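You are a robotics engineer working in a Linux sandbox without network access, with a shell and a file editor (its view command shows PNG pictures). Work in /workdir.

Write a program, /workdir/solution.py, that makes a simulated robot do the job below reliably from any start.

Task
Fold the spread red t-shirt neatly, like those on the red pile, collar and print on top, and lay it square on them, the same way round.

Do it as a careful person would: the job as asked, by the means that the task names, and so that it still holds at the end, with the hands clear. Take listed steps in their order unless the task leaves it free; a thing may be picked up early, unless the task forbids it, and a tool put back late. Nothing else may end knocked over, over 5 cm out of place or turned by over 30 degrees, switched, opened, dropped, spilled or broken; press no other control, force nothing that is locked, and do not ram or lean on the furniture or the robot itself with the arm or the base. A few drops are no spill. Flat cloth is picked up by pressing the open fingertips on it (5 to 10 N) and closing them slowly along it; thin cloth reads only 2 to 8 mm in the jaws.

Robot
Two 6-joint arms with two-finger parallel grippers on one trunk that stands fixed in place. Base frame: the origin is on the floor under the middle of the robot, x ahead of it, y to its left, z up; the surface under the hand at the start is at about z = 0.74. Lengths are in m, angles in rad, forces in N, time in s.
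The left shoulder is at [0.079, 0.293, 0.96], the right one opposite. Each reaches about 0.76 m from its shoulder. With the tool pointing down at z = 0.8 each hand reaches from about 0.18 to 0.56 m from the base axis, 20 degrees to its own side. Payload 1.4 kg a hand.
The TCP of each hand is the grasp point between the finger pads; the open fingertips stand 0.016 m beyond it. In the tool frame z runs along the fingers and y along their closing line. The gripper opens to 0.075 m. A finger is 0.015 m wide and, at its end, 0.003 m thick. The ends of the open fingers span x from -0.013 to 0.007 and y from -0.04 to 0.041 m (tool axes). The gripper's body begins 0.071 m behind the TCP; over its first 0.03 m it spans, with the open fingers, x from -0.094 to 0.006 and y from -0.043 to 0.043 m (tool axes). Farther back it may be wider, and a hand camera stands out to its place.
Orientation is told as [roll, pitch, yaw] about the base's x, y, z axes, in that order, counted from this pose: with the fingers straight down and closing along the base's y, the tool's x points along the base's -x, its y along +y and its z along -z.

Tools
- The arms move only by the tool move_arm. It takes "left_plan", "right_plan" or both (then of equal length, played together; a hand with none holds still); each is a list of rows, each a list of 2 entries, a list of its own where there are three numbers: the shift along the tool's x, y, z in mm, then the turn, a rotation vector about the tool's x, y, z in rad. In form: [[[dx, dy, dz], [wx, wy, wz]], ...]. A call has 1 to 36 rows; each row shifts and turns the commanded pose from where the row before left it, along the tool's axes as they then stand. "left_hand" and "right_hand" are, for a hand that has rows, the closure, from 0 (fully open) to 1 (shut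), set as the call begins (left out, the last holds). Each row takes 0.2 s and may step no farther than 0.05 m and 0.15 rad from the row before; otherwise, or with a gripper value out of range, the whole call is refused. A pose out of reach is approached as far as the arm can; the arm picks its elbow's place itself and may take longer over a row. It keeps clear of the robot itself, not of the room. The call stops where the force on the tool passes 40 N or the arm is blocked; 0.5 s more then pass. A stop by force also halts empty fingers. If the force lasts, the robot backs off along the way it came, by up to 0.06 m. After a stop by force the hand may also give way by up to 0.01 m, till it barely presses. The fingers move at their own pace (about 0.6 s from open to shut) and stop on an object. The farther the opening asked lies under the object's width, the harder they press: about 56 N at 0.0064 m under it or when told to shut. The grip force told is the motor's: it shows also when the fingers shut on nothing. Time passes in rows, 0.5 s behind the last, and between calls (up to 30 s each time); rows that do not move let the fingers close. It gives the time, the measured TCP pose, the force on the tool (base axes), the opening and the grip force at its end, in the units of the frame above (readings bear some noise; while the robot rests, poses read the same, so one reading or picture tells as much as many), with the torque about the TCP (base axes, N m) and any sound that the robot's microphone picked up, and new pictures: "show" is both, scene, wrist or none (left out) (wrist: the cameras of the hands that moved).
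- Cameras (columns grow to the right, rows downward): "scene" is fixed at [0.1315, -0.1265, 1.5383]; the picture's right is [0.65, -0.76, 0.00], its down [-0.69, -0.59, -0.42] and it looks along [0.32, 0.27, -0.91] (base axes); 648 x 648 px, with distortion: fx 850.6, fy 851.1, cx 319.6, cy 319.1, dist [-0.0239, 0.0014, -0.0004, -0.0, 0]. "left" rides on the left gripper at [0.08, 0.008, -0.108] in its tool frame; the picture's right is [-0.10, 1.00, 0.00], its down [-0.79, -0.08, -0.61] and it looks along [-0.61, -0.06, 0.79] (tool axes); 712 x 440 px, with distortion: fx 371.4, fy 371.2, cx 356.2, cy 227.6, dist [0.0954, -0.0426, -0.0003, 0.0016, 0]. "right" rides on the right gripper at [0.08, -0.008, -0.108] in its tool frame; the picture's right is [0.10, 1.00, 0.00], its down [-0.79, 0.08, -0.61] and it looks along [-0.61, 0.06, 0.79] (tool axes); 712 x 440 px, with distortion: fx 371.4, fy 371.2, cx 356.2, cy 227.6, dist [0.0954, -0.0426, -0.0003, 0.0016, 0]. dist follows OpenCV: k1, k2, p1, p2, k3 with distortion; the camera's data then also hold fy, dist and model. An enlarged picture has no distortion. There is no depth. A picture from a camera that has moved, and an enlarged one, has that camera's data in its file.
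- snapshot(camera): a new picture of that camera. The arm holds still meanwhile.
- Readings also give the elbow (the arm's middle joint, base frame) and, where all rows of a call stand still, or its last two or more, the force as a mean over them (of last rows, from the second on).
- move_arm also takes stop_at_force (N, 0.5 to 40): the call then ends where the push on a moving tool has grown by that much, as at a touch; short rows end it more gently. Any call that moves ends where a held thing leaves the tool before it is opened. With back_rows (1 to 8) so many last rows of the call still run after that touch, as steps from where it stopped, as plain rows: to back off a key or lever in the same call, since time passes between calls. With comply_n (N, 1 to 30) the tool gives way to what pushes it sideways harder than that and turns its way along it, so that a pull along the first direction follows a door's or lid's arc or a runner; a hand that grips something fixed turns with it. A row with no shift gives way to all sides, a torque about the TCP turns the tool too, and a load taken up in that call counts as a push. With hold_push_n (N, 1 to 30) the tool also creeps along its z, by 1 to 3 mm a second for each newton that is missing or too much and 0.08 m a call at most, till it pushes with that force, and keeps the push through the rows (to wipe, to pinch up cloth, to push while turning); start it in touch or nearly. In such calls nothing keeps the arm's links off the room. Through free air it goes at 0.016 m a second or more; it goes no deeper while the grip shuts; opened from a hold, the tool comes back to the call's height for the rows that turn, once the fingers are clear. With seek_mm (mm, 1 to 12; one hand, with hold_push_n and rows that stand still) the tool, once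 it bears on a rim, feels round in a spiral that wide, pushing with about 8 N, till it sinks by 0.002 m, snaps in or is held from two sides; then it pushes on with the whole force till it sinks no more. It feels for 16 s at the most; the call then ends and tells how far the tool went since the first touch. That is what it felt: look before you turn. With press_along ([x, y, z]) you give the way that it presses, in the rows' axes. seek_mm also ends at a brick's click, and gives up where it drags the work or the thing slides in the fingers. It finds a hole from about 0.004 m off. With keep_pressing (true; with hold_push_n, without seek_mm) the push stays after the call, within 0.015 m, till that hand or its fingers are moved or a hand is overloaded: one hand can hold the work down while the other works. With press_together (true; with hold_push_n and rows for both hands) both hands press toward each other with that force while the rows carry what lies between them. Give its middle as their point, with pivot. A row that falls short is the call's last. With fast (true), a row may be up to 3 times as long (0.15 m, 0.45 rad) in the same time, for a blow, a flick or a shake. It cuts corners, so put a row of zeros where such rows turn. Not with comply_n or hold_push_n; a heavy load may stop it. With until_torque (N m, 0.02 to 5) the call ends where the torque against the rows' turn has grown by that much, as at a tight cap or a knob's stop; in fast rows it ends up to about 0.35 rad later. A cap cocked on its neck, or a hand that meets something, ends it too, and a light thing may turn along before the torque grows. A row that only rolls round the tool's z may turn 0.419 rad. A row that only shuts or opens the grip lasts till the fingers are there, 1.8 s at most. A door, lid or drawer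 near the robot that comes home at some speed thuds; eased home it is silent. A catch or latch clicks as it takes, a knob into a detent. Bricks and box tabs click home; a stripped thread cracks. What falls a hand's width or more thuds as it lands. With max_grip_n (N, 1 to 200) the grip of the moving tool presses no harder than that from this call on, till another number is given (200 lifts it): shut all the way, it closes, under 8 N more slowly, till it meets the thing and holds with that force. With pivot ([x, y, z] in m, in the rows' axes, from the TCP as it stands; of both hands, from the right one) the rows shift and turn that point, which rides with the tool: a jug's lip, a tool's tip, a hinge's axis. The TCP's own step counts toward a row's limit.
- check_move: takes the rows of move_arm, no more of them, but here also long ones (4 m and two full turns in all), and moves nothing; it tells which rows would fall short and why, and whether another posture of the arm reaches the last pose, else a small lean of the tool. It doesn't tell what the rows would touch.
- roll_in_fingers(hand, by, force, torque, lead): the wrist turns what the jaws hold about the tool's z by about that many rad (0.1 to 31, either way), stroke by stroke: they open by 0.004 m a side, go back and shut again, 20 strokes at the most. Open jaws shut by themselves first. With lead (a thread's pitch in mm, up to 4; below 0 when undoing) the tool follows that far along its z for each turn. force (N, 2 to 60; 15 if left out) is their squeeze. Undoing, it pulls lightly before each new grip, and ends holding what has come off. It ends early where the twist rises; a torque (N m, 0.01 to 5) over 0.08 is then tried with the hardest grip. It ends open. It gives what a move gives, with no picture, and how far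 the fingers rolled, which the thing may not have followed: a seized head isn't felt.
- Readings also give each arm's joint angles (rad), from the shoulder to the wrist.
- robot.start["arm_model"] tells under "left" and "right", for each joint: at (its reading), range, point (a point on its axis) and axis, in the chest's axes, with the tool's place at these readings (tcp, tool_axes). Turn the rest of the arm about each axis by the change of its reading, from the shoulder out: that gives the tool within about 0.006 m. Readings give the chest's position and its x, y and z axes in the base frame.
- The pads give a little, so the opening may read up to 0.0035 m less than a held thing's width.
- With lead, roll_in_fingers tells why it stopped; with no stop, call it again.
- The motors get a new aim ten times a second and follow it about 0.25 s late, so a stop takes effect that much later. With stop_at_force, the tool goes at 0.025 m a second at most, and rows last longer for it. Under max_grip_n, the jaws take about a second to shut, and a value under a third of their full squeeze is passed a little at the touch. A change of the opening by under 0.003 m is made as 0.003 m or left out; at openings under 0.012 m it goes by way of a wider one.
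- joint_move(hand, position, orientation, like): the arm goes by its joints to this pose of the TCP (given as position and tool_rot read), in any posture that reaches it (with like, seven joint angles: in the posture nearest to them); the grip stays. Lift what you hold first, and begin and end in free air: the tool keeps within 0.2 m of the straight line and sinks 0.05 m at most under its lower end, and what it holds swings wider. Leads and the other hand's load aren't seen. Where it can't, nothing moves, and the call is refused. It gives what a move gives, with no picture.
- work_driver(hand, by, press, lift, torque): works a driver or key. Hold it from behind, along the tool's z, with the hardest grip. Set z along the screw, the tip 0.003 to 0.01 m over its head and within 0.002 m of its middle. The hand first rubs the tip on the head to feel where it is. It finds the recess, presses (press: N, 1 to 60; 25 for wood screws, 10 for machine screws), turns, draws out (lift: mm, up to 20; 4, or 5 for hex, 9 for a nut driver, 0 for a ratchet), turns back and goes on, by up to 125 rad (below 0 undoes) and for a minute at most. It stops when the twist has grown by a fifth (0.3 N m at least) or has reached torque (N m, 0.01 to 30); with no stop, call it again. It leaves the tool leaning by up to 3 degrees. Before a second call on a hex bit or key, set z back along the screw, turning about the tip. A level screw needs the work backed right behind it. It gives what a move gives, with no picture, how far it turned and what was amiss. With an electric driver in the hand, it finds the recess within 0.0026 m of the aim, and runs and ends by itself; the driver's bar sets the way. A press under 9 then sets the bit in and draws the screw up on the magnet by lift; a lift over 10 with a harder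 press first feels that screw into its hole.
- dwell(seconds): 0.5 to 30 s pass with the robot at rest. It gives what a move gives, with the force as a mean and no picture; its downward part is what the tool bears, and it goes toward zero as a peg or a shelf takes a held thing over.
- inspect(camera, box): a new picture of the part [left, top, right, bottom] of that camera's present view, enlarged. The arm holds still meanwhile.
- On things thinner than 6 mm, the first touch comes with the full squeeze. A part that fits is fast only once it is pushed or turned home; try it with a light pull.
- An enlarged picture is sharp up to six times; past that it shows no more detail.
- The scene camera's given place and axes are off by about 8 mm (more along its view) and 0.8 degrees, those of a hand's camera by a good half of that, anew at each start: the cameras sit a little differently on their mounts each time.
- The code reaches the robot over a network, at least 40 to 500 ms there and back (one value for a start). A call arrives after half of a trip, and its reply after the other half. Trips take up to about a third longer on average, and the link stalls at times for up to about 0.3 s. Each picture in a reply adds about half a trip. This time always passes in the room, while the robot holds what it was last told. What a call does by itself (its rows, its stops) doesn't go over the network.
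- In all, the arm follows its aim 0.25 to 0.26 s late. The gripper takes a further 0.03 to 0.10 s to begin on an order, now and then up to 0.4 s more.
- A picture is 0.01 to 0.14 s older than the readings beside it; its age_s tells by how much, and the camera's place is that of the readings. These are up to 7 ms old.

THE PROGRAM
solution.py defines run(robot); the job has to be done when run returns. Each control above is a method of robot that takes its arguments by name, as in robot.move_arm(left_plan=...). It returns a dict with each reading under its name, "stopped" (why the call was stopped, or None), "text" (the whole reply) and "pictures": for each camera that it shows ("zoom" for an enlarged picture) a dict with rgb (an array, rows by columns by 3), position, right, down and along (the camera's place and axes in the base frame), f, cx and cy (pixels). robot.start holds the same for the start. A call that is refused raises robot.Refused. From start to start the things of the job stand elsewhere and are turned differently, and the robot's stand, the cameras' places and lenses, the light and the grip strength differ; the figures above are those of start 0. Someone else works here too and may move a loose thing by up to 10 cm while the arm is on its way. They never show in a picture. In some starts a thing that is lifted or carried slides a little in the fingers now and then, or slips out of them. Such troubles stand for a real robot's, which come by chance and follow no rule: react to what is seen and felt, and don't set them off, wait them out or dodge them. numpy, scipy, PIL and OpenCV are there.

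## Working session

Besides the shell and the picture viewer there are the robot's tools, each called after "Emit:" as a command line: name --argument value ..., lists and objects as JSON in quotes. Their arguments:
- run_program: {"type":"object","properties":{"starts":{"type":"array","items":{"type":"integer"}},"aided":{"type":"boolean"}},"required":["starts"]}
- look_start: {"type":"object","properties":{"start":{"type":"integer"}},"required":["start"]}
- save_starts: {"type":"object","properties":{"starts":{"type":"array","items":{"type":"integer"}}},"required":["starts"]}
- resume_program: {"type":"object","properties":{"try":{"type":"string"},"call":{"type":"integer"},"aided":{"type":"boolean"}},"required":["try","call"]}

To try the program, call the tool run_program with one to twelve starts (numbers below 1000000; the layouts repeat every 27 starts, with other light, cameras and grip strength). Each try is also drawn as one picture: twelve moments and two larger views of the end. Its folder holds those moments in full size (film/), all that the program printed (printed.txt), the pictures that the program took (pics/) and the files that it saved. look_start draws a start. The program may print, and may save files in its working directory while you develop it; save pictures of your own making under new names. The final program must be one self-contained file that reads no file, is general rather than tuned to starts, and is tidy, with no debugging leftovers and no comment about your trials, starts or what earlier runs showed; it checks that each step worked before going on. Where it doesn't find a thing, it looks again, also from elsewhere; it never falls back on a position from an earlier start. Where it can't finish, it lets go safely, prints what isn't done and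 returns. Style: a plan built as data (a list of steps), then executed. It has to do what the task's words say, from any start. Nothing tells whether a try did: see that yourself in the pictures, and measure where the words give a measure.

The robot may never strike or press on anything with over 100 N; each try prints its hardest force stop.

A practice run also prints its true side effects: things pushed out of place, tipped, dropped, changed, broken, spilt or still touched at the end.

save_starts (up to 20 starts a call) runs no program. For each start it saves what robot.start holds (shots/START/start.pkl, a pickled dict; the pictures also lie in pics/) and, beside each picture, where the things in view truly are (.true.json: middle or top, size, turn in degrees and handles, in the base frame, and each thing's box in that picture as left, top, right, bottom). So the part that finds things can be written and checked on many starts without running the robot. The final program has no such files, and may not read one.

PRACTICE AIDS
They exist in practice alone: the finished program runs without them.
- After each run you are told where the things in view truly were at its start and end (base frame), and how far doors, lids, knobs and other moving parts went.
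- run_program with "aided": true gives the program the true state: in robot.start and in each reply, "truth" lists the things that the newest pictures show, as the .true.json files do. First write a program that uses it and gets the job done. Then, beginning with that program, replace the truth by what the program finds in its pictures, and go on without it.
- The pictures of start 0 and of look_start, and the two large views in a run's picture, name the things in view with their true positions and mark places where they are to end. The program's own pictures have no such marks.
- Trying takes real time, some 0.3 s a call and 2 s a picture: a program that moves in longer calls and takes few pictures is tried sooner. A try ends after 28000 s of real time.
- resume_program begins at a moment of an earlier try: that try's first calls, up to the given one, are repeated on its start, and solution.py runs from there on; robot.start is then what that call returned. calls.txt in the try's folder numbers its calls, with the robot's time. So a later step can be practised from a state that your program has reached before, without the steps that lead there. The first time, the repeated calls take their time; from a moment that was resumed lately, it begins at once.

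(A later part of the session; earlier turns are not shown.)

```bash
cd /workdir && cat /tmp/v.txt && wc -l src/*.py dev/wrap.py solution.py && cat src/c_job.py
```

```text
VARIANTS={}
for i,a in enumerate([dict(),dict(bias=0.004,want2=0.122),dict(want=0.106,want2=0.128,carc=1.03,bias=0.01)]):
    for j,b in enumerate([dict(),dict(splay=0.12,cr_splay=0.12),dict(follow=1.0,cr_op=0.056),dict(hem_in=0.015,taut=0.011,cr_taut=0.012)]):
        VARIANTS[1074+i*4+j]=dict(**a,**b)
   302 src/a_motion.py
   283 src/b_vision.py
   460 src/c_job.py
    55 dev/wrap.py
  1104 solution.py
  2204 total


# ---------------------------------------------------------------- where to press on cloth to slide it

SIGN = {"left": 1, "right": -1}
SHOULDERS = {"left": np.array([0.079, 0.293]), "right": np.array([0.079, -0.293])}
PATCH = 0.015


def cuts(cells, velocity):
    """Straight cuts through sliding cloth, as rows of normal, offset and the push that has to cross
    the cut if no hand lies beyond it. Cloth buckles where that push is great."""
    drag = velocity / (np.linalg.norm(velocity, axis=1, keepdims=True) + 1e-9)
    rows = []
    for angle in np.arange(24) * np.pi / 12:
        (depth, side), (push, shear) = (cells @ spin(angle)).T, (drag @ spin(angle)).T
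        for offset in np.arange(depth.min() + 0.02, depth.max() - 0.02, 0.02):
            line, beyond = side[np.abs(depth - offset) < 0.75 * PATCH], depth > offset
            ends = np.array([[line.min() - PATCH / 2], [line.max() + PATCH / 2]])
            moments = (side[beyond] - ends) @ push[beyond] - (depth[beyond] - offset) @ shear[beyond]
            rows.append([*unit(angle), offset, 1.5 * PATCH * (moments / (line - ends).sum(axis=1)).max()])
    return np.array(rows)


def passing(points, start, ends):
    """How near the lines from the start to the ends come to the points, and on which side these lie."""
    line, off = ends - start, points - start
    share = np.clip((off * line).sum(-1) / (line * line).sum(-1), 0, 1)
    return np.linalg.norm(off - share[..., None] * line, axis=-1), line[..., 0] * off[..., 1] - line[..., 1] * off[..., 0]


def pressing_spots(shape, target):
    """The spot of the cloth for each hand, within reach all the way, from which the rest is best pulled along."""
    cells = np.stack(np.meshgrid(*[np.arange(-22, 23) * PATCH] * 2), -1).reshape(-1, 2)
    depth = shape.moved(np.zeros(2), 0.0).distance(cells)
    cells, spots = cells[depth < 0], cells[depth < -0.02]
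    turning = (target.heading - shape.heading) * cells[:, ::-1] * [-1, 1]
    table = np.vstack([cuts(cells, turning + (target.middle - shape.middle) @ spin(shape.toward(target, share).heading))
                       for share in (0.1, 0.9)])
    unheld = 1.0 * (spots @ table[:, :2].T < table[:, 2] + 0.01)
    places = np.array([s.middle + spots @ spin(s.heading).T for s in (shape, shape.toward(target, 0.5), target)])
    left, right = (np.flatnonzero(((np.linalg.norm(places - SHOULDERS[h], axis=-1) < T["reach"]) & (places[..., 0] > 0.225)).all(axis=0))
                   for h in HANDS)
    if not (len(left) and len(right)):
        return None
    at_left, at_right = places[:, left, None], places[:, None, right]
    (near_left, side_left), (near_right, side_right) = (passing(at_right, SHOULDERS["left"], at_left),
                                                        passing(at_left, SHOULDERS["right"], at_right))
    apart = np.linalg.norm(at_left - at_right, axis=-1)[0]
    clash = ((np.minimum(near_left, near_right) < T["pass"]) | ((side_left > 0) & (side_right < 0))).any(axis=0)
    cost = ((unheld[left] * np.maximum(table[:, 3], 0) ** 5) @ unheld[right].T) ** 0.2 - 0.03 * apart
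    cost[clash | (apart < 0.2)] = np.inf
    i, j = np.unravel_index(cost.argmin(), cost.shape)
    if np.isfinite(cost[i, j]):
        return {"left": spots[left[i]] + [shape.MIDDLE, 0], "right": spots[right[j]] + [shape.MIDDLE, 0]}
    return None


# ---------------------------------------------------------------- the job

PARK = {"left": Goal([0.33, 0.44], 0.95, yaw=-1.1, firm=0.05),
        "right": Goal([0.33, -0.44], 0.95, yaw=1.1, firm=0.05)}
# Poses from which the left hand, and mirrored the right, view the spread shirt: along, across, z, yaw, tilt.
SURVEY = [(0.20, 0.21, 0.90, -1.9, 0.3), (0.08, 0.17, 0.90, -0.9, 0.0), (0.07, 0.15, 0.85, 0.0, -0.1),
          (0.20, 0.14, 0.90, 1.0, 0.0), (0.30, 0.16, 0.84, -0.4, 0.1)]
PILE_TOP = TABLE_Z + 0.041
NEARLY_SHUT = 0.006
T = {"pass": 0.08, "cr_follow": 1.0, "fast": True, "lead": 1.0, "hlead": 1.0, "splay": 0.0, "cr_splay": 0.0, "cr_out": 0.016, "back": 0.03}
T.update(rock=(-0.003, 0.007), hem_bias=0.0, cr_bias=-0.001, follow=0.0, pdrag=4, carc=0.98)
T.update(wrise=0.004, bias=0.014, hbias=0.0, cz=0.772, hz=0.762, rgap=0.02, taut=0.008, cr_taut=0.009)
T.update(drop=0.002, op=0.036, out=0.013, push=6, slant=-0.53, hslant=0.0, dc=0.018, arc=0.75, want=0.103, want2=0.125, wipe=0.02,
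         reach=0.56, hem_op=0.04, hem_in=0.02, top=0.99, hem_end=0.484, hem_lean=0.2, ptilt=-0.12, pz=0.012, py=-0.13,
         cr_op=0.05, cr_in=0.017, cr_lean=0.1, cr_z=0.02, dangle=0.03, cr_end=0.02, cr_slant=0.0, apart=0.45)


class Grip:
    """A pinch across the cloth's edge: the point of the shape, the outward direction, and the finger outside."""

    def __init__(self, point, outward, outer, opening, tilt=0.0, least=0.001, bias=None, follow=1.0, out=0.013):
        self.point, self.outward, self.outer, self.opening = point, outward, outer, opening
        self.tilt, self.least, self.follow, self.out = tilt, least, follow, out
        self.layered = bias is not None
        self.bias = bias or 0.0

    def lean(self, drop):
        """The lean at which the outer fingertip stands this much lower than the inner."""
        return -self.outer * drop / self.opening

    def goal(self, shape, rise, firm=1.0):
        outward = shape.heading + self.outward
        return Goal(shape.at(*self.point) + unit(outward) * (self.out - self.opening / 2), shape.heights[0] + rise,
                    wrap(outward - self.outer * np.pi / 2), self.lean(T["rock"][1] if self.layered else T["drop"] + self.bias), self.tilt,
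                    care=(2, 30, 1.0), firm=firm)


class Job:
    def __init__(self, robot):
        self.body = Body(robot)
        self.eyes = Eyes(self.body)
        self.shirt = None
        self.pile = None
        self.home = None

    # ------------------------------------------------------------ looking

    def glance(self, goals, show="wrist", **options):
        self.body.move(goals, show=show, **options)
        return self.eyes.views()

    def overlook(self, shape):
        """Views of the shape from each hand that gets over it, one after the other."""
        views = []
        for hand in HANDS:
            way = shape.middle - SHOULDERS[hand]
            if np.linalg.norm(way) < 0.58:
                bearing = np.arctan2(way[1], way[0])
                goal = Goal(shape.middle - 0.08 * unit(bearing), 0.97, bearing, tilt=-0.3, firm=0.1)
                views += [v for v in self.glance({**PARK, hand: goal}, gaps={hand: NEARLY_SHUT}) if v.name == hand]
        return views

    def find(self, shape, others, closely=False):
        """Takes the arms aside and finds the shape anew; from nearby too, if that is asked or needed."""
        views = self.glance(PARK, show="both")
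        for nearby in (closely, True):
            if nearby:
                views += self.overlook(shape)
            found, share = self.eyes.refine(views, self.eyes.search(views, shape, 0.2, 0.8, others), others)
            if share > 0.6 or nearby:
                return found, share

    def look(self):
        self.shirt, share = self.find(self.shirt, [self.pile])
        NOTE(self, "look", share)
        return share

    def track(self, views, swing=0.03, **options):
        return self.eyes.refine(views, self.shirt, [self.pile], np.r_[0.02, 0.02, swing, 0 * self.shirt.sizes], **options)

    def note_pile(self, pile):
        self.pile = pile
        self.body.planner.obstacles = [(np.r_[pile.middle, TABLE_Z], np.r_[0.122, 0.108, pile.heights[1] + 0.01 - TABLE_Z])]

    def find_pile(self):
        pile, share = self.find(self.pile, [self.shirt] if self.shirt else [], closely=True)
        self.note_pile(pile)
        NOTE(self, "pile", share)

    def survey(self):
        pile_views = self.glance({"left": PARK["left"], "right": Goal([0.3, -0.46], 0.96, tilt=-0.45, firm=0.1)}, show="both")
        views = list(pile_views)
        self.shirt = self.eyes.search(views, Shirt([0.22, 0, 0] + [OPEN] * 4, (TABLE_Z + 0.002,)), 0.35, 0.8)
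        self.pile = self.eyes.search(views, Packet([0.35, -0.46, 0, 0.226, 0.2, 0.09], (0.748, 0.775)), 0.3, 0.0, [self.shirt])
        for along, across, z, yaw, tilt in SURVEY:
            x, y = self.shirt.at(along)
            views += self.glance({h: Goal([max(x, 0.29), np.clip(y, -0.08, 0.08) + s * across], z, s * yaw, 0, tilt, firm=0.1)
                                  for h, s in SIGN.items()})
        self.shirt, worst = self.eyes.calibrate(views, self.shirt, [self.pile])
        pile, share = self.eyes.refine(pile_views, self.pile, [self.shirt], np.r_[0.03, 0.03, 0.1, 0, 0, 0])
        self.note_pile(pile)
        NOTE(self, "survey", worst, share, np.degrees(self.eyes.errors["left"][6:]), np.degrees(self.eyes.errors["right"][6:]))

    # ------------------------------------------------------------ handling cloth

    def downward(self, hands):
        """The way to the table in the tools' axes."""
        way = -sum(self.body.pose(h)[1][2] for h in hands)
        return (way / np.linalg.norm(way)).tolist()

    def press(self, hands, force):
        """Lets the hands sink till they bear on the table with this force."""
        body = self.body
        for rows in (10, 4, 4, 4, 4, 4):
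            before = {h: body.tip(h)[2] for h in hands}
            body.wait(hands, rows, hold_push_n=force, press_along=self.downward(hands))
            if all(before[h] - body.tip(h)[2] < 0.004 and body.tip(h)[2] < TABLE_Z + 0.018 for h in hands):
                return

    def drag(self, stages, push):
        """Takes hands that bear on the table through the stages, and makes up for what they trail."""
        body = self.body
        body.shove(stages, 0.02, hold_push_n=push)
        for hand, goal in stages[-1].items():
            goal.tip[2] = body.tip(hand)[2]
        if max(np.linalg.norm(g.tip - body.tip(h)) for h, g in stages[-1].items()) > 0.008:
            body.shove(stages[-1:], 0.02, hold_push_n=push)

    def slide(self, target, spots):
        """Presses a hand on each spot of the shirt and slides it to the target."""
        body, shirt = self.body, self.shirt
        angle, packed = target.heading - shirt.heading, isinstance(shirt, Packet)

        def goals(spots, share, heights, firm=1.0):
            return {h: Goal(shirt.toward(target, share).at(*spots[h]), heights[h], -0.8 * s + (share - 0.5) * angle,
                            care=(1.5, 1.0, 1.0), firm=firm) for h, s in SIGN.items()}

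        body.move([goals(spots, 0, dict.fromkeys(HANDS, shirt.heights[-1] + rise), firm)
                   for rise, firm in ((0.09, 0.1), (0.045, 0.5), (0.025, 1.0), (0.015, 1.0))], gaps=dict.fromkeys(HANDS, NEARLY_SHUT))
        self.press(HANDS, T["pdrag"] if packed else 3)
        held, heights = {h: shirt.own(body.tip(h)[:2]) for h in HANDS}, {h: body.tip(h)[2] for h in HANDS}
        NOTE(self, "spots", spots, held)
        count = int(abs(angle) / 0.2) + 1
        self.drag([goals(held, (i + 1) / count, heights) for i in range(count)], T["pdrag"] if packed else 2)
        ends = {h: body.tip(h)[:2] for h in HANDS}
        body.move({h: body.here(h, rise=0.08, firm=0.3) for h in HANDS})
        self.shirt = target
        self.look()
        if packed:
            # The outline is nearly square, so a hand that kept its spot has to tell the quarter.
            quarters = [self.shirt.moved(self.shirt.middle, self.shirt.heading + k * np.pi / 2) for k in (0, -1, 1)]
            self.shirt = min(quarters, key=lambda s: min(np.linalg.norm(s.at(*held[h]) - ends[h]) for h in HANDS))
            if self.shirt is not quarters[0]:
                self.look()

    def level(self, grips):
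        """Rocks hands that bear on their outer fingertip to the inner one, then to where both bear."""
        body = self.body

        def heights(side):
            return {h: body.tip(h)[2] + side * g.outer * g.opening / 2 * body.pose(h)[1][2, 1] for h, g in grips.items()}

        def rock(drops):
            goals = {h: body.here(h, care=(2, 30, 1)) for h in grips}
            for hand, goal in goals.items():
                goal.angles[1] = grips[hand].lean(drops[hand])
            body.shove([goals] * 4, 0.02, hold_push_n=T["push"], press_along=self.downward(grips))

        table = heights(1)
        rock(dict.fromkeys(grips, T["rock"][0]))
        cloth = heights(-1)
        rock({h: cloth[h] - table[h] + g.bias for h, g in grips.items()})
        NOTE(self, "level", {h: np.array([cloth[h] - table[h], heights(-1)[h] - cloth[h], heights(1)[h] - table[h]]) * 1000 for h in grips})

    def pinch(self, grips):
        body = self.body
        body.move([{h: g.goal(self.shirt, rise, firm) for h, g in grips.items()}
                   for rise, firm in ((0.09, 0.1), (0.05, 0.5), (0.032, 1.0), (0.024, 1.0))],
                  gaps={h: g.opening for h, g in grips.items()}, show="wrist")
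        seen = {v.name: self.track([v], 0.01, focus=(body.tip(v.name)[:2], 0.16)) for v in self.eyes.views()}
        NOTE(self, "hover", {h: (round(share, 2), self.shirt.own(s.at(*grips[h].point)) - grips[h].point) for h, (s, share) in seen.items()})
        local = {h: seen[h][0] if seen[h][1] > 0.5 and isinstance(self.shirt, Shirt) else self.shirt for h in grips}
        goals = {h: g.goal(local[h], 0.014) for h, g in grips.items()}
        body.move(goals)
        body.settle(goals, within=0.005)
        self.press(grips, T["push"])
        if all(g.layered for g in grips.values()):
            self.level(grips)
        held = {h: local[h].own(body.tip(h)[:2]) - unit(g.outward) * g.opening / 2 for h, g in grips.items()}
        poses, before = {}, {h: body.tip(h)[:2] for h in grips}
        for hand, grip in grips.items():
            p, R = body.aim[hand]
            shift = np.r_[-unit(self.shirt.heading + grip.outward) * grip.follow * (grip.opening - 0.006) / 2, 0]
            poses[hand] = [(p + shift * min(i / 2, 1), R) for i in range(1, 5)]
        body.play(poses, hold_push_n=T["push"], gaps={h: 0 for h in grips}, show="both", press_along=self.downward(grips))
        for hand, grip in grips.items():
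            # A hand that was drawn outward bore on its outer finger alone.
            grip.bias += -0.0012 if (body.tip(hand)[:2] - before[hand]) @ unit(self.shirt.heading + grip.outward) > 0.001 else 0.0012
        self.shirt, share = self.track(self.eyes.views(), 0.05)
        NOTE(self, "pinched", share, {h: self.shirt.own(body.tip(h)[:2]) for h in grips}, held)
        return held

    def release(self, shift, gap=0.03, hands=HANDS):
        """Opens the hands, brushes the pinched bit of cloth over by this shift, and rises."""
        body = self.body
        body.move([{h: body.here(h, shift * share, T["wrise"] * share) for h in hands} for share in (0.1, 0.3, 0.6, 1.0)], gaps={h: gap for h in hands})
        body.move([{h: body.here(h, shift * 0.3, rise, firm=firm) for h in hands} for rise, firm in ((0.025, 0.5), (0.09, 0.1))])

    def hold(self, grips_for):
        """Pinches till both hands have cloth. Tells which points of the shape they hold."""
        held, grips = {}, grips_for(self.shirt)
        for last in (False, False, True):
            held.update(self.pinch(grips))
            missed = {h: g for h, g in grips.items() if self.body.gap(h) < (0.0005 if last else g.least)}
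            if not missed:
                return held
            grip = next(iter(grips.values()))
            self.release(unit(self.shirt.heading + grip.outward) * 0.012, hands=HANDS if grip.layered else list(missed))
            if grip.layered:
                self.look()
                for hand, fresh in grips_for(self.shirt).items():
                    grips[hand].point = fresh.point
            else:
                grips = missed
            for grip in missed.values():
                grip.opening, grip.out = grip.opening + 0.004, grip.out + 0.002
        raise Failure("the cloth could not be pinched")

    def pair(self, held, taut, splay):
        """Makes goals for both hands side by side, that carry the cloth square and keep it taut."""
        tilts = {h: attitude(self.body.pose(h)[1])[2] + splay for h in HANDS}
        lead = (held["left"][0] - held["right"][0]) / 2

        def goals(shape, along, z, lean, hanging=0.0, lying=0.0, taut=taut):
            return {h: Goal(shape.at(along + s * lead * lying, held[h][1] + s * taut), z + s * lead * hanging,
                            wrap(shape.heading - s * np.pi / 2), s * lean, tilts[h], care=(2, 1, 2)) for h, s in SIGN.items()}

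        NOTE(self, "pair", lead, tilts)
        return goals

    # ------------------------------------------------------------ the steps

    def place(self, x, y, heading, within, within_turn):
        """Slides the shirt, a quarter turn at the most at a time, till it lies there."""
        for _ in range(5):
            target = self.shirt.changed([x, y, heading, *self.shirt.sizes])
            angle = abs(heading - self.shirt.heading)
            if (np.abs(target.values - self.shirt.values)[:2] < within).all() and angle < within_turn:
                return
            for share in np.array([1, 0.75, 0.5, 0.25]) / max(np.ceil(angle / 1.9), 1):
                spots = pressing_spots(self.shirt, self.shirt.toward(target, share))
                if spots:
                    break
            else:
                raise Failure("the shirt is out of reach")
            self.slide(self.shirt.toward(target, share), spots)
        raise Failure("the shirt does not slide into place")

    def fold_side(self, side):
        body = self.body
        cuff = np.array([0.375, 0.278]) + T["dc"] * np.array([-0.86, -0.51])
        cuff_hand, hem_hand = HANDS[::side]
        points, slants = {cuff_hand: cuff, hem_hand: np.array([0.022, 0.182])}, {cuff_hand: T["slant"], hem_hand: T["hslant"]}
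        held = self.hold(lambda shirt: {h: Grip(points[h] * [1, side], side * (np.pi / 2 - slants[h]), side, T["op"]) for h in HANDS})
        shirt = self.shirt
        begin = {h: shirt.own(body.tip(h)[:2]) for h in HANDS}
        short, heights = {cuff_hand: T["bias"], hem_hand: T["hbias"]}, {cuff_hand: T["cz"], hem_hand: T["hz"]}
        line = {cuff_hand: T["want2"], hem_hand: T["want"]}
        end = {h: np.array([held[h][0] - short[h], 2 * side * line[h] - held[h][1]]) for h in HANDS}

        def goals(angle):
            share = (1 - np.cos(angle)) / 2
            return {h: Goal(shirt.at(*(begin[h] + share * (end[h] - begin[h]))),
                            0.752 + share * (heights[h] - 0.752) + {cuff_hand: T["carc"], hem_hand: T["arc"]}[h] * (abs(held[h][1]) - line[h]) * np.sin(angle),
                            shirt.heading - side * slants[h] * np.cos(angle), care=(1, 1, 0.5)) for h in HANDS}

        arc = np.linspace(0, np.pi, 11)
        for part in (arc[1:4], arc[4:9], arc[9:]):
            body.move([goals(angle) for angle in part], stride=0.03)
        body.settle(goals(np.pi), within=0.004)
        NOTE(self, "over", {h: shirt.own(body.tip(h)[:2]) - end[h] for h in HANDS})
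        self.shirt.sizes[1 - side:3 - side] = 0.105
        self.shirt.heights = (TABLE_Z + 0.002, TABLE_Z + 0.007)
        self.release(unit(self.shirt.heading - side * np.pi / 2) * T["wipe"], T["rgap"])
        self.look()

    def fold_hem(self):
        body = self.body
        self.hold(lambda shirt: {h: Grip((0, s * (shirt.edge(s, 0) - T["hem_in"])), np.pi, -s, T["hem_op"], T["apart"], 0.0021, T["hem_bias"], T["follow"])
                                 for h, s in SIGN.items()})
        shirt = self.shirt
        held = {h: shirt.own(body.tip(h)[:2]) for h in HANDS}
        start = (held["left"][0] + held["right"][0]) / 2
        body.move({h: body.here(h, rise=0.04) for h in HANDS})
        off = (shirt.edge(1, 0.45) - shirt.edge(-1, 0.45) - shirt.edge(1, 0) + shirt.edge(-1, 0)) / 2
        goals, k = self.pair({h: held[h] + [0, off] for h in HANDS}, T["taut"], T["splay"]), -T["hlead"]
        way = [goals(shirt, start - T["back"] / 2, 0.86, 0, k), goals(shirt, start + 0.01 - T["back"], T["top"], 0, k)]
        self.shirt = shirt.moved(shirt.at(Shirt.MIDDLE - 0.141 - 0.9 * T["back"]), shirt.heading)
        body.move(way + [goals(self.shirt, 0.27, 0.955, 0, k)], stride=0.025, show="both")
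        self.shirt, share = self.track(self.eyes.views(), 0.02, within=0.08, focus=(self.shirt.at(0.5), 0.15))
        NOTE(self, "lifted", share)
        end, lean = T["hem_end"] - (T["hem_op"] - T["out"]), T["hem_lean"]
        body.move([goals(self.shirt, 0.34, 0.89, 0, k, k / 2), goals(self.shirt, 0.39, 0.83, lean, k / 2, k),
                   goals(self.shirt, end - 0.03, 0.795, lean, 0, k)], stride=0.025, show="both")
        self.shirt, share = self.track(self.eyes.views(), 0.02, focus=(self.shirt.at(0.5), 0.15))
        NOTE(self, "over", share)
        last = goals(self.shirt, end, 0.77, lean, 0, k)
        body.move(last, stride=0.012)
        body.settle(last, within=0.005)
        self.release(unit(self.shirt.heading) * T["wipe"])
        self.shirt = Packet([*self.shirt.at(0.365), self.shirt.heading, 0.24, 0.215, 0.05], (TABLE_Z + 0.008, TABLE_Z + 0.022))
        self.look()

    def push_pile(self, y):
        """Pushes the pile sideways with the right hand's open fingertips, low down on its side."""
        body, pile = self.body, self.pile
        side = np.sign(y - pile.middle[1])

        def goal(y, back, z, firm=1.0):
            return {"right": Goal([pile.middle[0], y - side * (pile.edge(0) + 0.009 + back)], z,
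                                  -side * np.pi / 2, 0, T["ptilt"], care=(10, 10, 1), firm=firm)}

        body.move([goal(pile.middle[1], 0.035, z, firm) for z, firm in ((0.9, 0.1), (0.84, 0.5), (0.775, 1), (0.76, 1))], gaps={"right": MAX_GAP})
        self.press(["right"], 3)
        table = body.tip("right")[2]
        low = table + T["pz"]
        body.planner.obstacles = []
        body.move([goal(pile.middle[1], 0.035, low + 0.005), goal(pile.middle[1], 0.015, low), goal(y, 0, low)], stride=0.015)
        NOTE(self, "pushed", body.tip("right") - goal(y, 0, table)["right"].tip)
        body.move([goal(y, 0.025, low + 0.008), goal(y, 0.05, 0.9, 0.1)])
        self.note_pile(pile.moved(np.array([pile.middle[0], y]), 0.0))

    def fetch_pile(self):
        self.find_pile()
        self.home = self.pile.middle
        self.push_pile(T['py'])
        self.find_pile()

    def lay_on_pile(self):
        body = self.body
        self.look()
        self.hold(lambda packet: {h: Grip((-packet.sizes[0] / 2, -s * (packet.edge(-packet.sizes[0] / 2) - T["cr_in"])), np.pi, s,
                                          T["cr_op"], T["apart"], 0.0034, T["cr_bias"], T["cr_follow"], T["cr_out"]) for h, s in SIGN.items()})
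        packet, pile = self.shirt.moved(self.shirt.middle, self.shirt.heading - np.pi), self.pile.moved(self.pile.at(0.008, -0.002), self.pile.heading)
        held = {h: packet.own(body.tip(h)[:2]) for h in HANDS}
        start = (held["left"][0] + held["right"][0]) / 2
        body.move({h: body.here(h, rise=0.045) for h in HANDS})
        goals, k = self.pair(held, T["cr_taut"], T["cr_splay"]), T["lead"]
        bite = T["cr_op"] - T["cr_out"]
        high, far, lean = PILE_TOP + packet.sizes[0] - bite + 0.012 - T["dangle"], packet.sizes[0] / 2, T["cr_lean"]
        end = bite * 0.6 - far
        up = [goals(packet, start, 0.88, lean / 2), goals(packet, start + 0.02, high + 0.045, lean, k)]
        across = [goals(pile, far + 0.03, z, lean, k, -k) for z in (high + 0.045, high)]
        down = [goals(pile, along, z, lean, k, -k) for along, z in ((far - 0.05, high - 0.02), (0.0, PILE_TOP + 0.12), (end + 0.04, PILE_TOP + 0.05))]
        last = goals(pile, end, PILE_TOP + T["cr_z"], lean, 0, -k)
        body.move(up + across + down, stride=0.036, show="both")
        NOTE(self, "nearly")
        body.move(last, stride=0.018, show="both")
        body.settle(last, within=0.004)
        self.shirt = Packet([*pile.values[:3], *packet.sizes], (PILE_TOP + 0.008, PILE_TOP + 0.022))
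        NOTE(self, "draped")
        self.release(unit(pile.heading) * -T["wipe"], 0.035)
        self.glance(PARK, show="both")
        NOTE(self, "laid")
        body.move({h: Goal(pile.at(0.06, s * 0.2), 0.83, -s * 1.5 + 3.14 * 0, tilt=0.1, firm=0.1) for h, s in SIGN.items()}, show="wrist")
        NOTE(self, "sides")
        self.shirt = None
        self.note_pile(Packet(self.pile.values, (self.pile.heights[0], PILE_TOP + 0.022)))
        self.find_pile()

    def return_pile(self):
        self.push_pile(self.home[1])
        self.find_pile()

    def inspect(self):
        self.glance(PARK)
        NOTE(self, "end")


PLAN = [("find the shirt and the pile", Job.survey, ()),
        ("slide the shirt into place for its right side", Job.place, (0.228, 0.06, 0.0, (0.015, 0.025), 0.08)),
        ("fold the right side in", Job.fold_side, (-1,)),
        ("slide the shirt into place for its left side", Job.place, (0.235, -0.06, 0.0, (0.015, 0.025), 0.08)),
        ("fold the left side in", Job.fold_side, (1,)),
        ("slide the shirt into place for its hem", Job.place, (0.275, 0.0, 0.0, (0.015, 0.02), 0.08)),
        ("fold the hem up to the collar", Job.fold_hem, ()),
        ("turn the folded shirt round", Job.place, (0.35, 0.14, np.pi, (0.03, 0.025), 0.15)),
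        ("push the pile within reach of both hands", Job.fetch_pile, ()),
        ("lay the shirt on the pile", Job.lay_on_pile, ()),
        ("push the pile back", Job.return_pile, ()),
        ("inspect", Job.inspect, ())]


def run(robot):
    job = Job(robot)
    for name, step, arguments in PLAN:
        NOTE(job, "=== " + name)
        try:
            step(job, *arguments)
        except Failure as failure:
            print("Not done:", name, "-", failure)
            return
```

```bash
cd /workdir && cat src/a_motion.py dev/wrap.py
```

```text
import numpy as np
import cv2
from scipy.ndimage import map_coordinates
from scipy.spatial.transform import Rotation

HANDS = ("left", "right")
TABLE_Z = 0.74
MAX_GAP = 0.075
TIP = np.array([-0.003, 0.0, 0.016])        # middle of the fingertips, in tool axes
DOWN = np.diag([-1.0, 1.0, -1.0])           # tool axes with the fingers straight down
PLATE_FRONT, PLATE_LOW, PLATE_TOP = 0.165, 0.80, 0.868   # the plate that carries the arms
LAG = np.tile([0.003, 0.010, 0.007, 0.004, 0.005, 0.004], 2)   # by which friction holds each joint back

# Balls that cover an arm: link (upper arm, forearm, wrist, hand), centre in its axes, radius.
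BALLS = [(0, .13, 0, 0, .04), (0, .26, 0, 0, .055),
         (1, .077, 0, .02, .037), (1, .14, 0, .035, .04), (1, .2, 0, 0, .035),
         (2, .005, 0, 0, .048), (2, .04, 0, -.08, .03), (2, .071, 0, -.075, .037),
         (2, .046, 0, -.006, .03),
         (3, -.046, 0, -.152, .035), (3, -.046, 0, -.115, .032),
         (3, -.08, .032, -.084, .02), (3, -.08, -.032, -.084, .02),
         (3, -.008, .028, -.08, .018), (3, -.008, -.028, -.08, .018),
         (3, .085, 0, -.108, .02), (3, .035, 0, -.12, .01),
         (3, 0, .025, -.04, .014), (3, 0, -.025, -.04, .014), (3, 0, 0, 0, .015)]
RADII = np.array([ball[4] for ball in BALLS])
BULKY = slice(0, 17)                        # all but the fingers


class Failure(Exception):
    """A step could not be done."""


def turn(vector):
    return Rotation.from_rotvec(vector).as_matrix()


def turn_vector(matrix):
    return Rotation.from_matrix(matrix).as_rotvec()


def wrap(angle):
    return (angle + np.pi) % (2 * np.pi) - np.pi


def unit(angle):
    return np.array([np.cos(angle), np.sin(angle)])


def spin(angle):
    return np.array([unit(angle), unit(angle + np.pi / 2)]).T


def attitude(R):
    """Yaw of the closing line, its slope (lean), and the tool's tilt about it."""
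    return np.stack([np.arctan2(-R[..., 0, 1], R[..., 1, 1]),
                     np.arcsin(np.clip(R[..., 2, 1], -1, 1)),
                     np.arctan2(-R[..., 2, 0], -R[..., 2, 2])], -1)


# ---------------------------------------------------------------- moving the arms

class Goal:
    """Where the fingertips are wanted, in which attitude, and how much each part matters."""

    def __init__(self, place, z, yaw=0.0, lean=0.0, tilt=0.0, care=(1.0, 1.0, 1.0), firm=1.0):
        self.tip = np.array([place[0], place[1], z], float)
        self.angles = np.array([yaw, lean, tilt], float)
        self.care = np.array(care, float)
        self.firm = firm


class Arm:
    """Forward kinematics of one arm, for many postures at once."""

    JOINTS = [0, 1, 3, 4, 5, 6]

    def __init__(self, model, chest):
        self.at, self.range, point, axis = (np.array(model[key], float)[self.JOINTS]
                                            for key in ("at", "range", "point", "axis"))
        self.point = point + chest
        axis /= np.linalg.norm(axis, axis=1)[:, None]
        self.cross = np.array([np.cross(np.eye(3), a) for a in axis])
        self.tcp = np.array(model["tcp"]) + chest
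        self.axes = Rotation.from_matrix(np.array(model["tool_axes"]).T).as_matrix()
        self.offset = np.zeros(6)           # what the true joint angles have over their readings
        p, pitch = self.point, axis[3]
        frames = []
        for origin, x in ((p[1], p[2] - p[1]), (p[2], p[3] - p[2]),
                          (p[3], axis[4] * np.sign(axis[4] @ (p[4] - p[3])))):
            x = x / np.linalg.norm(x)
            frames.append((origin, np.c_[x, pitch, np.cross(x, pitch)]))
        frames.append((self.tcp, self.axes))
        self.balls = np.array([frames[b[0]][0] + frames[b[0]][1] @ b[1:4] for b in BALLS])
        self.ball_joint = np.array([(1, 2, 3, 5)[b[0]] for b in BALLS])

    def place(self, postures):
        """Fingertips, tool axes and ball centres for each row of joint angles."""
        n = len(postures)
        R, t = np.tile(np.eye(3), (n, 1, 1)), np.zeros((n, 3))
        balls = np.empty((n, len(BALLS), 3))
        for i, K in enumerate(self.cross):
            a = (postures[:, i] - self.at[i])[:, None, None]
            Q = np.eye(3) + np.sin(a) * K + (1 - np.cos(a)) * (K @ K)
            t = t + np.einsum("nij,nj->ni", R, self.point[i] - Q @ self.point[i])
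            R = R @ Q
            mine = self.ball_joint == i
            balls[:, mine] = np.einsum("nij,kj->nki", R, self.balls[mine]) + t[:, None]
        return R @ (self.tcp + self.axes @ TIP) + t, R @ self.axes, balls

    def pose(self, joints):
        tip, R, _ = self.place(joints[None])
        return tip[0], R[0]


class Planner:
    """Finds postures of both arms that meet their goals and keep clear of everything else."""

    def __init__(self, start):
        chest = np.array(start["chest position"])
        self.arms = {h: Arm(start["arm_model"][h], chest) for h in HANDS}
        self.obstacles = []                 # boxes as (middle, half size)

    @staticmethod
    def joints(q, hand):
        return q[..., :6] if hand == "left" else q[..., 6:]

    def pose(self, q, hand):
        """Where the fingertips truly are at these readings, and the tool's axes."""
        arm = self.arms[hand]
        return arm.pose(self.joints(q, hand) + arm.offset)

    def _misfit(self, q, goals, before, stay):
        parts, balls = [stay * (q - before)], []
        for hand, arm in self.arms.items():
            joints = self.joints(q, hand)
            tip, R, centres = arm.place(joints + arm.offset)
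            balls.append(centres)
            goal = goals.get(hand)
            if goal is None:
                parts.append(300 * (joints - self.joints(before, hand)))
                continue
            parts += [400 * goal.firm * (tip - goal.tip), goal.care * wrap(attitude(R) - goal.angles)]
            slack = np.minimum(joints - arm.range[:, 0], arm.range[:, 1] - joints)
            parts.append(40 * np.minimum(slack - 0.1, 0))
            parts.append([1.5, 10] * np.minimum(joints[:, 2:3] - [1.0, 0.62], 0))
            x, z = centres[:, 2:, 0], centres[:, 2:, 2]
            off = np.stack([x - PLATE_FRONT, np.maximum(z - PLATE_TOP, PLATE_LOW - z)], -1)
            parts.append(200 * np.minimum(self._outside(off) - RADII[2:] - 0.015, 0))
            parts.append(200 * np.minimum(centres[:, BULKY, 2] - RADII[BULKY] - TABLE_Z - 0.02, 0))
            for middle, half in self.obstacles:
                off = np.abs(centres[:, BULKY] - middle) - half
                parts.append(200 * np.minimum(self._outside(off) - RADII[BULKY] - 0.012, 0))
        apart = np.linalg.norm(balls[0][:, :, None] - balls[1][:, None], axis=-1)
        apart = apart - RADII[:, None] - RADII[None]
        parts.append(200 * np.minimum(apart.min(axis=2) - 0.035, 0))
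        return np.hstack(parts)

    @staticmethod
    def _outside(off):
        return np.linalg.norm(np.maximum(off, 0), axis=-1) + np.minimum(off.max(axis=-1), 0)

    def solve(self, goals, before, stay=0.3):
        """The twelve joint angles, near those before, that fit the goals best."""
        q, damping = before.copy(), 1.0
        for _ in range(60):
            r = self._misfit(np.vstack([q, q + 1e-5 * np.eye(12)]), goals, before, stay)
            J = (r[1:] - r[0]).T / 1e-5
            tries = damping * np.array([0.03, 0.3, 3.0, 30.0, 300.0, 3000.0])
            steps = np.array([np.linalg.solve(J.T @ J + d * np.eye(12), -J.T @ r[0]) for d in tries])
            steps *= np.minimum(1, 0.3 / (np.abs(steps).max(axis=1, keepdims=True) + 1e-12))
            costs = (self._misfit(q + steps, goals, before, stay) ** 2).sum(axis=1)
            best = costs.argmin()
            if costs[best] > r[0] @ r[0] - 1e-5:
                break
            q, damping = q + steps[best], float(np.clip(tries[best], 0.1, 1e3))
        return q

    def route(self, waypoints, q, stride):
        """Postures along straight lines through the waypoints (each a goal for the same hands)."""
        postures, last = [], None
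        for goals in waypoints:
            here = {h: self.pose(q, h) for h in goals}
            begin = {h: last[h].angles if last else attitude(here[h][1]) for h in goals}
            count = max(max(np.linalg.norm(g.tip - here[h][0]) / stride,
                            abs(g.angles[0] - begin[h][0]) / 0.3,
                            np.linalg.norm(g.angles[1:] - begin[h][1:]) / 0.14) for h, g in goals.items())
            count = max(1, int(np.ceil(count - 0.05)))
            for i in range(1, count + 1):
                s = i / count
                between = {h: Goal((1 - s) * here[h][0] + s * g.tip, (1 - s) * here[h][0][2] + s * g.tip[2],
                                   *(begin[h] + s * (g.angles - begin[h])), care=g.care, firm=g.firm)
                           for h, g in goals.items()}
                q = self.solve(between, q, stay=0.3 if i < count else 0.1)
                postures.append(q)
            last = goals
        return postures


class Body:
    """Moves the real arms along planned routes and keeps the latest readings."""

    def __init__(self, robot):
        self.robot = robot
        self.reading = robot.start
        self.planner = Planner(robot.start)
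        self.way = np.zeros(12)             # the way that each joint moved last
        self.aim = {h: self.commanded(self.posture(), h) for h in HANDS}

    def posture(self):
        return np.concatenate([np.array(self.reading[h + "_joint angles"])[Arm.JOINTS] for h in HANDS])

    def commanded(self, q, hand):
        """The TCP and tool axes that the robot reckons for these joint angles."""
        tip, R = self.planner.arms[hand].pose(self.planner.joints(q, hand))
        return tip - R @ TIP, R

    def pose(self, hand):
        return self.planner.pose(self.posture(), hand)

    def tip(self, hand):
        return self.pose(hand)[0]

    def gap(self, hand):
        return self.reading[hand + "_finger_gap"]

    def here(self, hand, shift=(0, 0), rise=0.0, **options):
        """A goal at, or near, where the hand is now."""
        tip, R = self.pose(hand)
        return Goal(tip[:2] + shift, tip[2] + rise, *attitude(R), **options)

    def send(self, rows, gaps=None, **options):
        """One call of move_arm. Tells whether it ran to its end."""
        for hand, gap in (gaps or {}).items():
            options[hand + "_hand"] = float(np.clip(1 - gap / MAX_GAP, 0, 1))
        self.reading = self.robot.move_arm(**{h + "_plan": r for h, r in rows.items()}, **options)
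        done = not self.reading["stopped"] and "out of reach" not in self.reading["text"]
        for hand in rows:
            p, R = self.aim[hand]
            if done and "hold_push_n" in options:
                way = R @ options.get("press_along", [0, 0, 1])
                self.aim[hand] = p + way * ((self.commanded(self.posture(), hand)[0] - p) @ way + 0.003), R
            else:
                (p1, R1), gain = self.commanded(self.posture() + LAG * self.way, hand), 0.6 if done else 1.0
                self.aim[hand] = p + gain * (p1 - p), R @ turn(gain * turn_vector(R.T @ R1))
        return done

    def wait(self, hands, count=1, **options):
        return self.send({h: [[[0, 0, 0], [0, 0, 0]]] * count for h in hands}, **options)

    def play(self, poses, show="none", **options):
        """Commands equally long lists of (TCP, axes), one for each moving hand."""
        rows, ends = {h: [] for h in poses}, []
        now = {h: self.aim[h] for h in poses}
        for step in zip(*poses.values()):
            step = dict(zip(poses, step))
            shift = {h: p - now[h][0] for h, (p, R) in step.items()}
            twist = {h: turn_vector(now[h][1].T @ R) for h, (p, R) in step.items()}
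            count = int(max(max(np.linalg.norm(shift[h]) / 0.049, np.linalg.norm(twist[h]) / 0.148)
                            for h in step)) + 1
            for i in range(count):
                ends.append({})
                for h in step:
                    p, R = now[h]
                    rows[h].append([(1000 * (R @ turn(twist[h] * i / count)).T @ shift[h] / count).tolist(),
                                    (twist[h] / count).tolist()])
                    ends[-1][h] = p + shift[h] * (i + 1) / count, R @ turn(twist[h] * (i + 1) / count)
            now = step
        for i in range(0, len(ends), 36):
            self.aim.update(ends[i:i + 36][-1])
            if not self.send({h: r[i:i + 36] for h, r in rows.items()},
                             show=show if i + 36 >= len(ends) else "none", **options):
                return False
        return True

    def move(self, waypoints, stride=0.045, **options):
        """Goes through the waypoints, leading each joint by its lag. Tells whether it got through."""
        if isinstance(waypoints, dict):
            waypoints = [waypoints]
        last, poses = self.posture(), {h: [] for h in waypoints[0]}
        for q in self.planner.route(waypoints, last, stride):
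            self.way = np.clip(self.way + (q - last) / 0.004, -1, 1)
            last = q
            for hand in poses:
                poses[hand].append(self.commanded(q + LAG * self.way, hand))
        return self.play(poses, **options)

    def shove(self, waypoints, stride, **options):
        """Like move, for hands that bear on something: what the command is ahead of them stays."""
        first = self.posture()
        postures = self.planner.route(waypoints, first, stride)
        poses = {}
        for hand in waypoints[0]:
            (p0, R0), (p, R) = self.commanded(first, hand), self.aim[hand]
            poses[hand] = [(pi + p - p0, R @ R0.T @ Ri) for pi, Ri in (self.commanded(q, hand) for q in postures)]
        return self.play(poses, **options)

    def settle(self, goals, within=0.003, **options):
        """Makes up for what the soft joints leave short of these goals. Tells what is left."""
        for tried in range(3):
            error = max(np.linalg.norm(g.tip - self.tip(h)) for h, g in goals.items())
            if error < within * (1 + tried / 2) or tried == 2:
                return error
            self.move(goals, **options)


# ======================= dev only
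import os,re,pickle,sys
np.set_printoptions(precision=3,suppress=True,linewidth=220)
LOG=open('log.txt','w') if os.path.exists('.link') else sys.stdout
def log(*a): print(*a,file=LOG,flush=True)
def startno():
    m=re.findall(r'start(\d+)',os.getcwd()); return int(m[-1]) if m else -1
class Proxy:
    def __init__(s,robot): s.r=robot; s.start=robot.start; s.Refused=robot.Refused; s.n=0; s.truth={}; s.job=None; s.np=0
    def move_arm(s,**kw):
        o=s.r.move_arm(**kw); s.n+=1
        for t in o.get('truth') or []: s.truth[t['name']+str(round(t['centre'][2],2) if 'folded' in t['name'] else '')]=t
        hands=[h for h in HANDS if h+'_plan' in kw]; PL=s.job.body.planner
        q=np.concatenate([np.array(o[h+'_joint angles'])[Arm.JOINTS] for h in HANDS])
        log(f"#{s.n} [{o['time']:.1f}] n={len(kw[hands[0]+'_plan'])}",' '.join(f"{k}={round(v,2) if isinstance(v,float) else v}" for k,v in kw.items() if v!='none' and 'plan' not in k),
            ' | '.join(f"{h[0]} {PL.pose(q,h)[0]} a{attitude(PL.pose(q,h)[1]).round(2)} F{np.round(o[h+'_force']).astype(int).tolist()} g{o[h+'_finger_gap']} {o[h+'_gripper_force']}" for h in hands))
        for l in o['text'].split('\n'):
            if l.strip() and not any(l.startswith(k) for k in('time','left_','right_','chest','left joints','right joints','stops so far')): log('      >',l)
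        if os.path.exists('.link'):
            os.makedirs('v',exist_ok=True); pickle.dump((kw,{k:v for k,v in o.items() if k not in('pictures','text')},s.job.body.way.copy(),getattr(s.job.body,'planned',None)),open('v/calls.pkl','ab')); s.job.body.planned=None
        if o.get('pictures'):
            s.np+=1
            if os.path.exists('.link'):
                os.makedirs('v',exist_ok=True)
                for k,p in o['pictures'].items(): cv2.imwrite(f'v/{s.n:03d}_{k}.png',np.asarray(p['rgb'])[:,:,::-1])
                pickle.dump(dict({k:v for k,v in o.items() if k!='pictures'},pictures={k:{a:b for a,b in p.items() if a!='rgb'} for k,p in o['pictures'].items()}),open(f'v/{s.n:03d}.pkl','wb'))
        return o
def NOTE(job,what,*a):
    px=job.body.robot
    if os.path.exists('.link'):
        os.makedirs('v',exist_ok=True)
        pickle.dump(dict(what=what,n=px.n,errors=job.eyes.errors,shapes=[None if s is None else (type(s).__name__,s.values,s.heights) for s in (job.shirt,job.pile)],truth=px.truth),open('v/notes.pkl','ab'))
    if what.startswith('==='): log(what); return
    log('  *',what,*[round(x,4) if isinstance(x,float) else x for x in a],'shirt',(job.shirt or job.pile).values,*(['pile',job.pile.values] if what in('survey','pile') else []))
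    t=px.truth.get('small red t-shirt')
    sh=job.shirt or job.pile
    if t and what not in('hover','spots','level','sides'):
        log('    truth in own frame: own',np.round([sh.own(np.array(c[:2])) for c in t['own_corners']],3).tolist(),'neck',sh.own(np.array(t['neck'][:2])),'top',t['top_z'],*(['corners',np.round([sh.own(np.array(c[:2])) for c in t['corners']],3).tolist()] if isinstance(sh,Packet) else []))
    if what in('survey','pile','end'): log('    truth pile',[(t['centre'],t['yaw']) for k,t in px.truth.items() if 'folded' in k])
    if what=='end' and t: log('    truth end',t)
_route=Planner.route
def _r(self,*a):
    out=_route(self,*a)
    if BODY[0]: BODY[0].planned=out[-1]
    return out
Planner.route=_r; BODY=[None]
_run=run; _init=Job.__init__
def _new(self,robot): _init(self,robot); robot.job=self; BODY[0]=self.body
Job.__init__=_new
def run(robot):
    no=startno(); T.update(VARIANTS[no%len(VARIANTS)] if not isinstance(VARIANTS,dict) else VARIANTS.get(no,{})); log('variant',T)
    if 'plan' in T: PLAN[:]=T['plan'](PLAN)
    _run(Proxy(robot))
```

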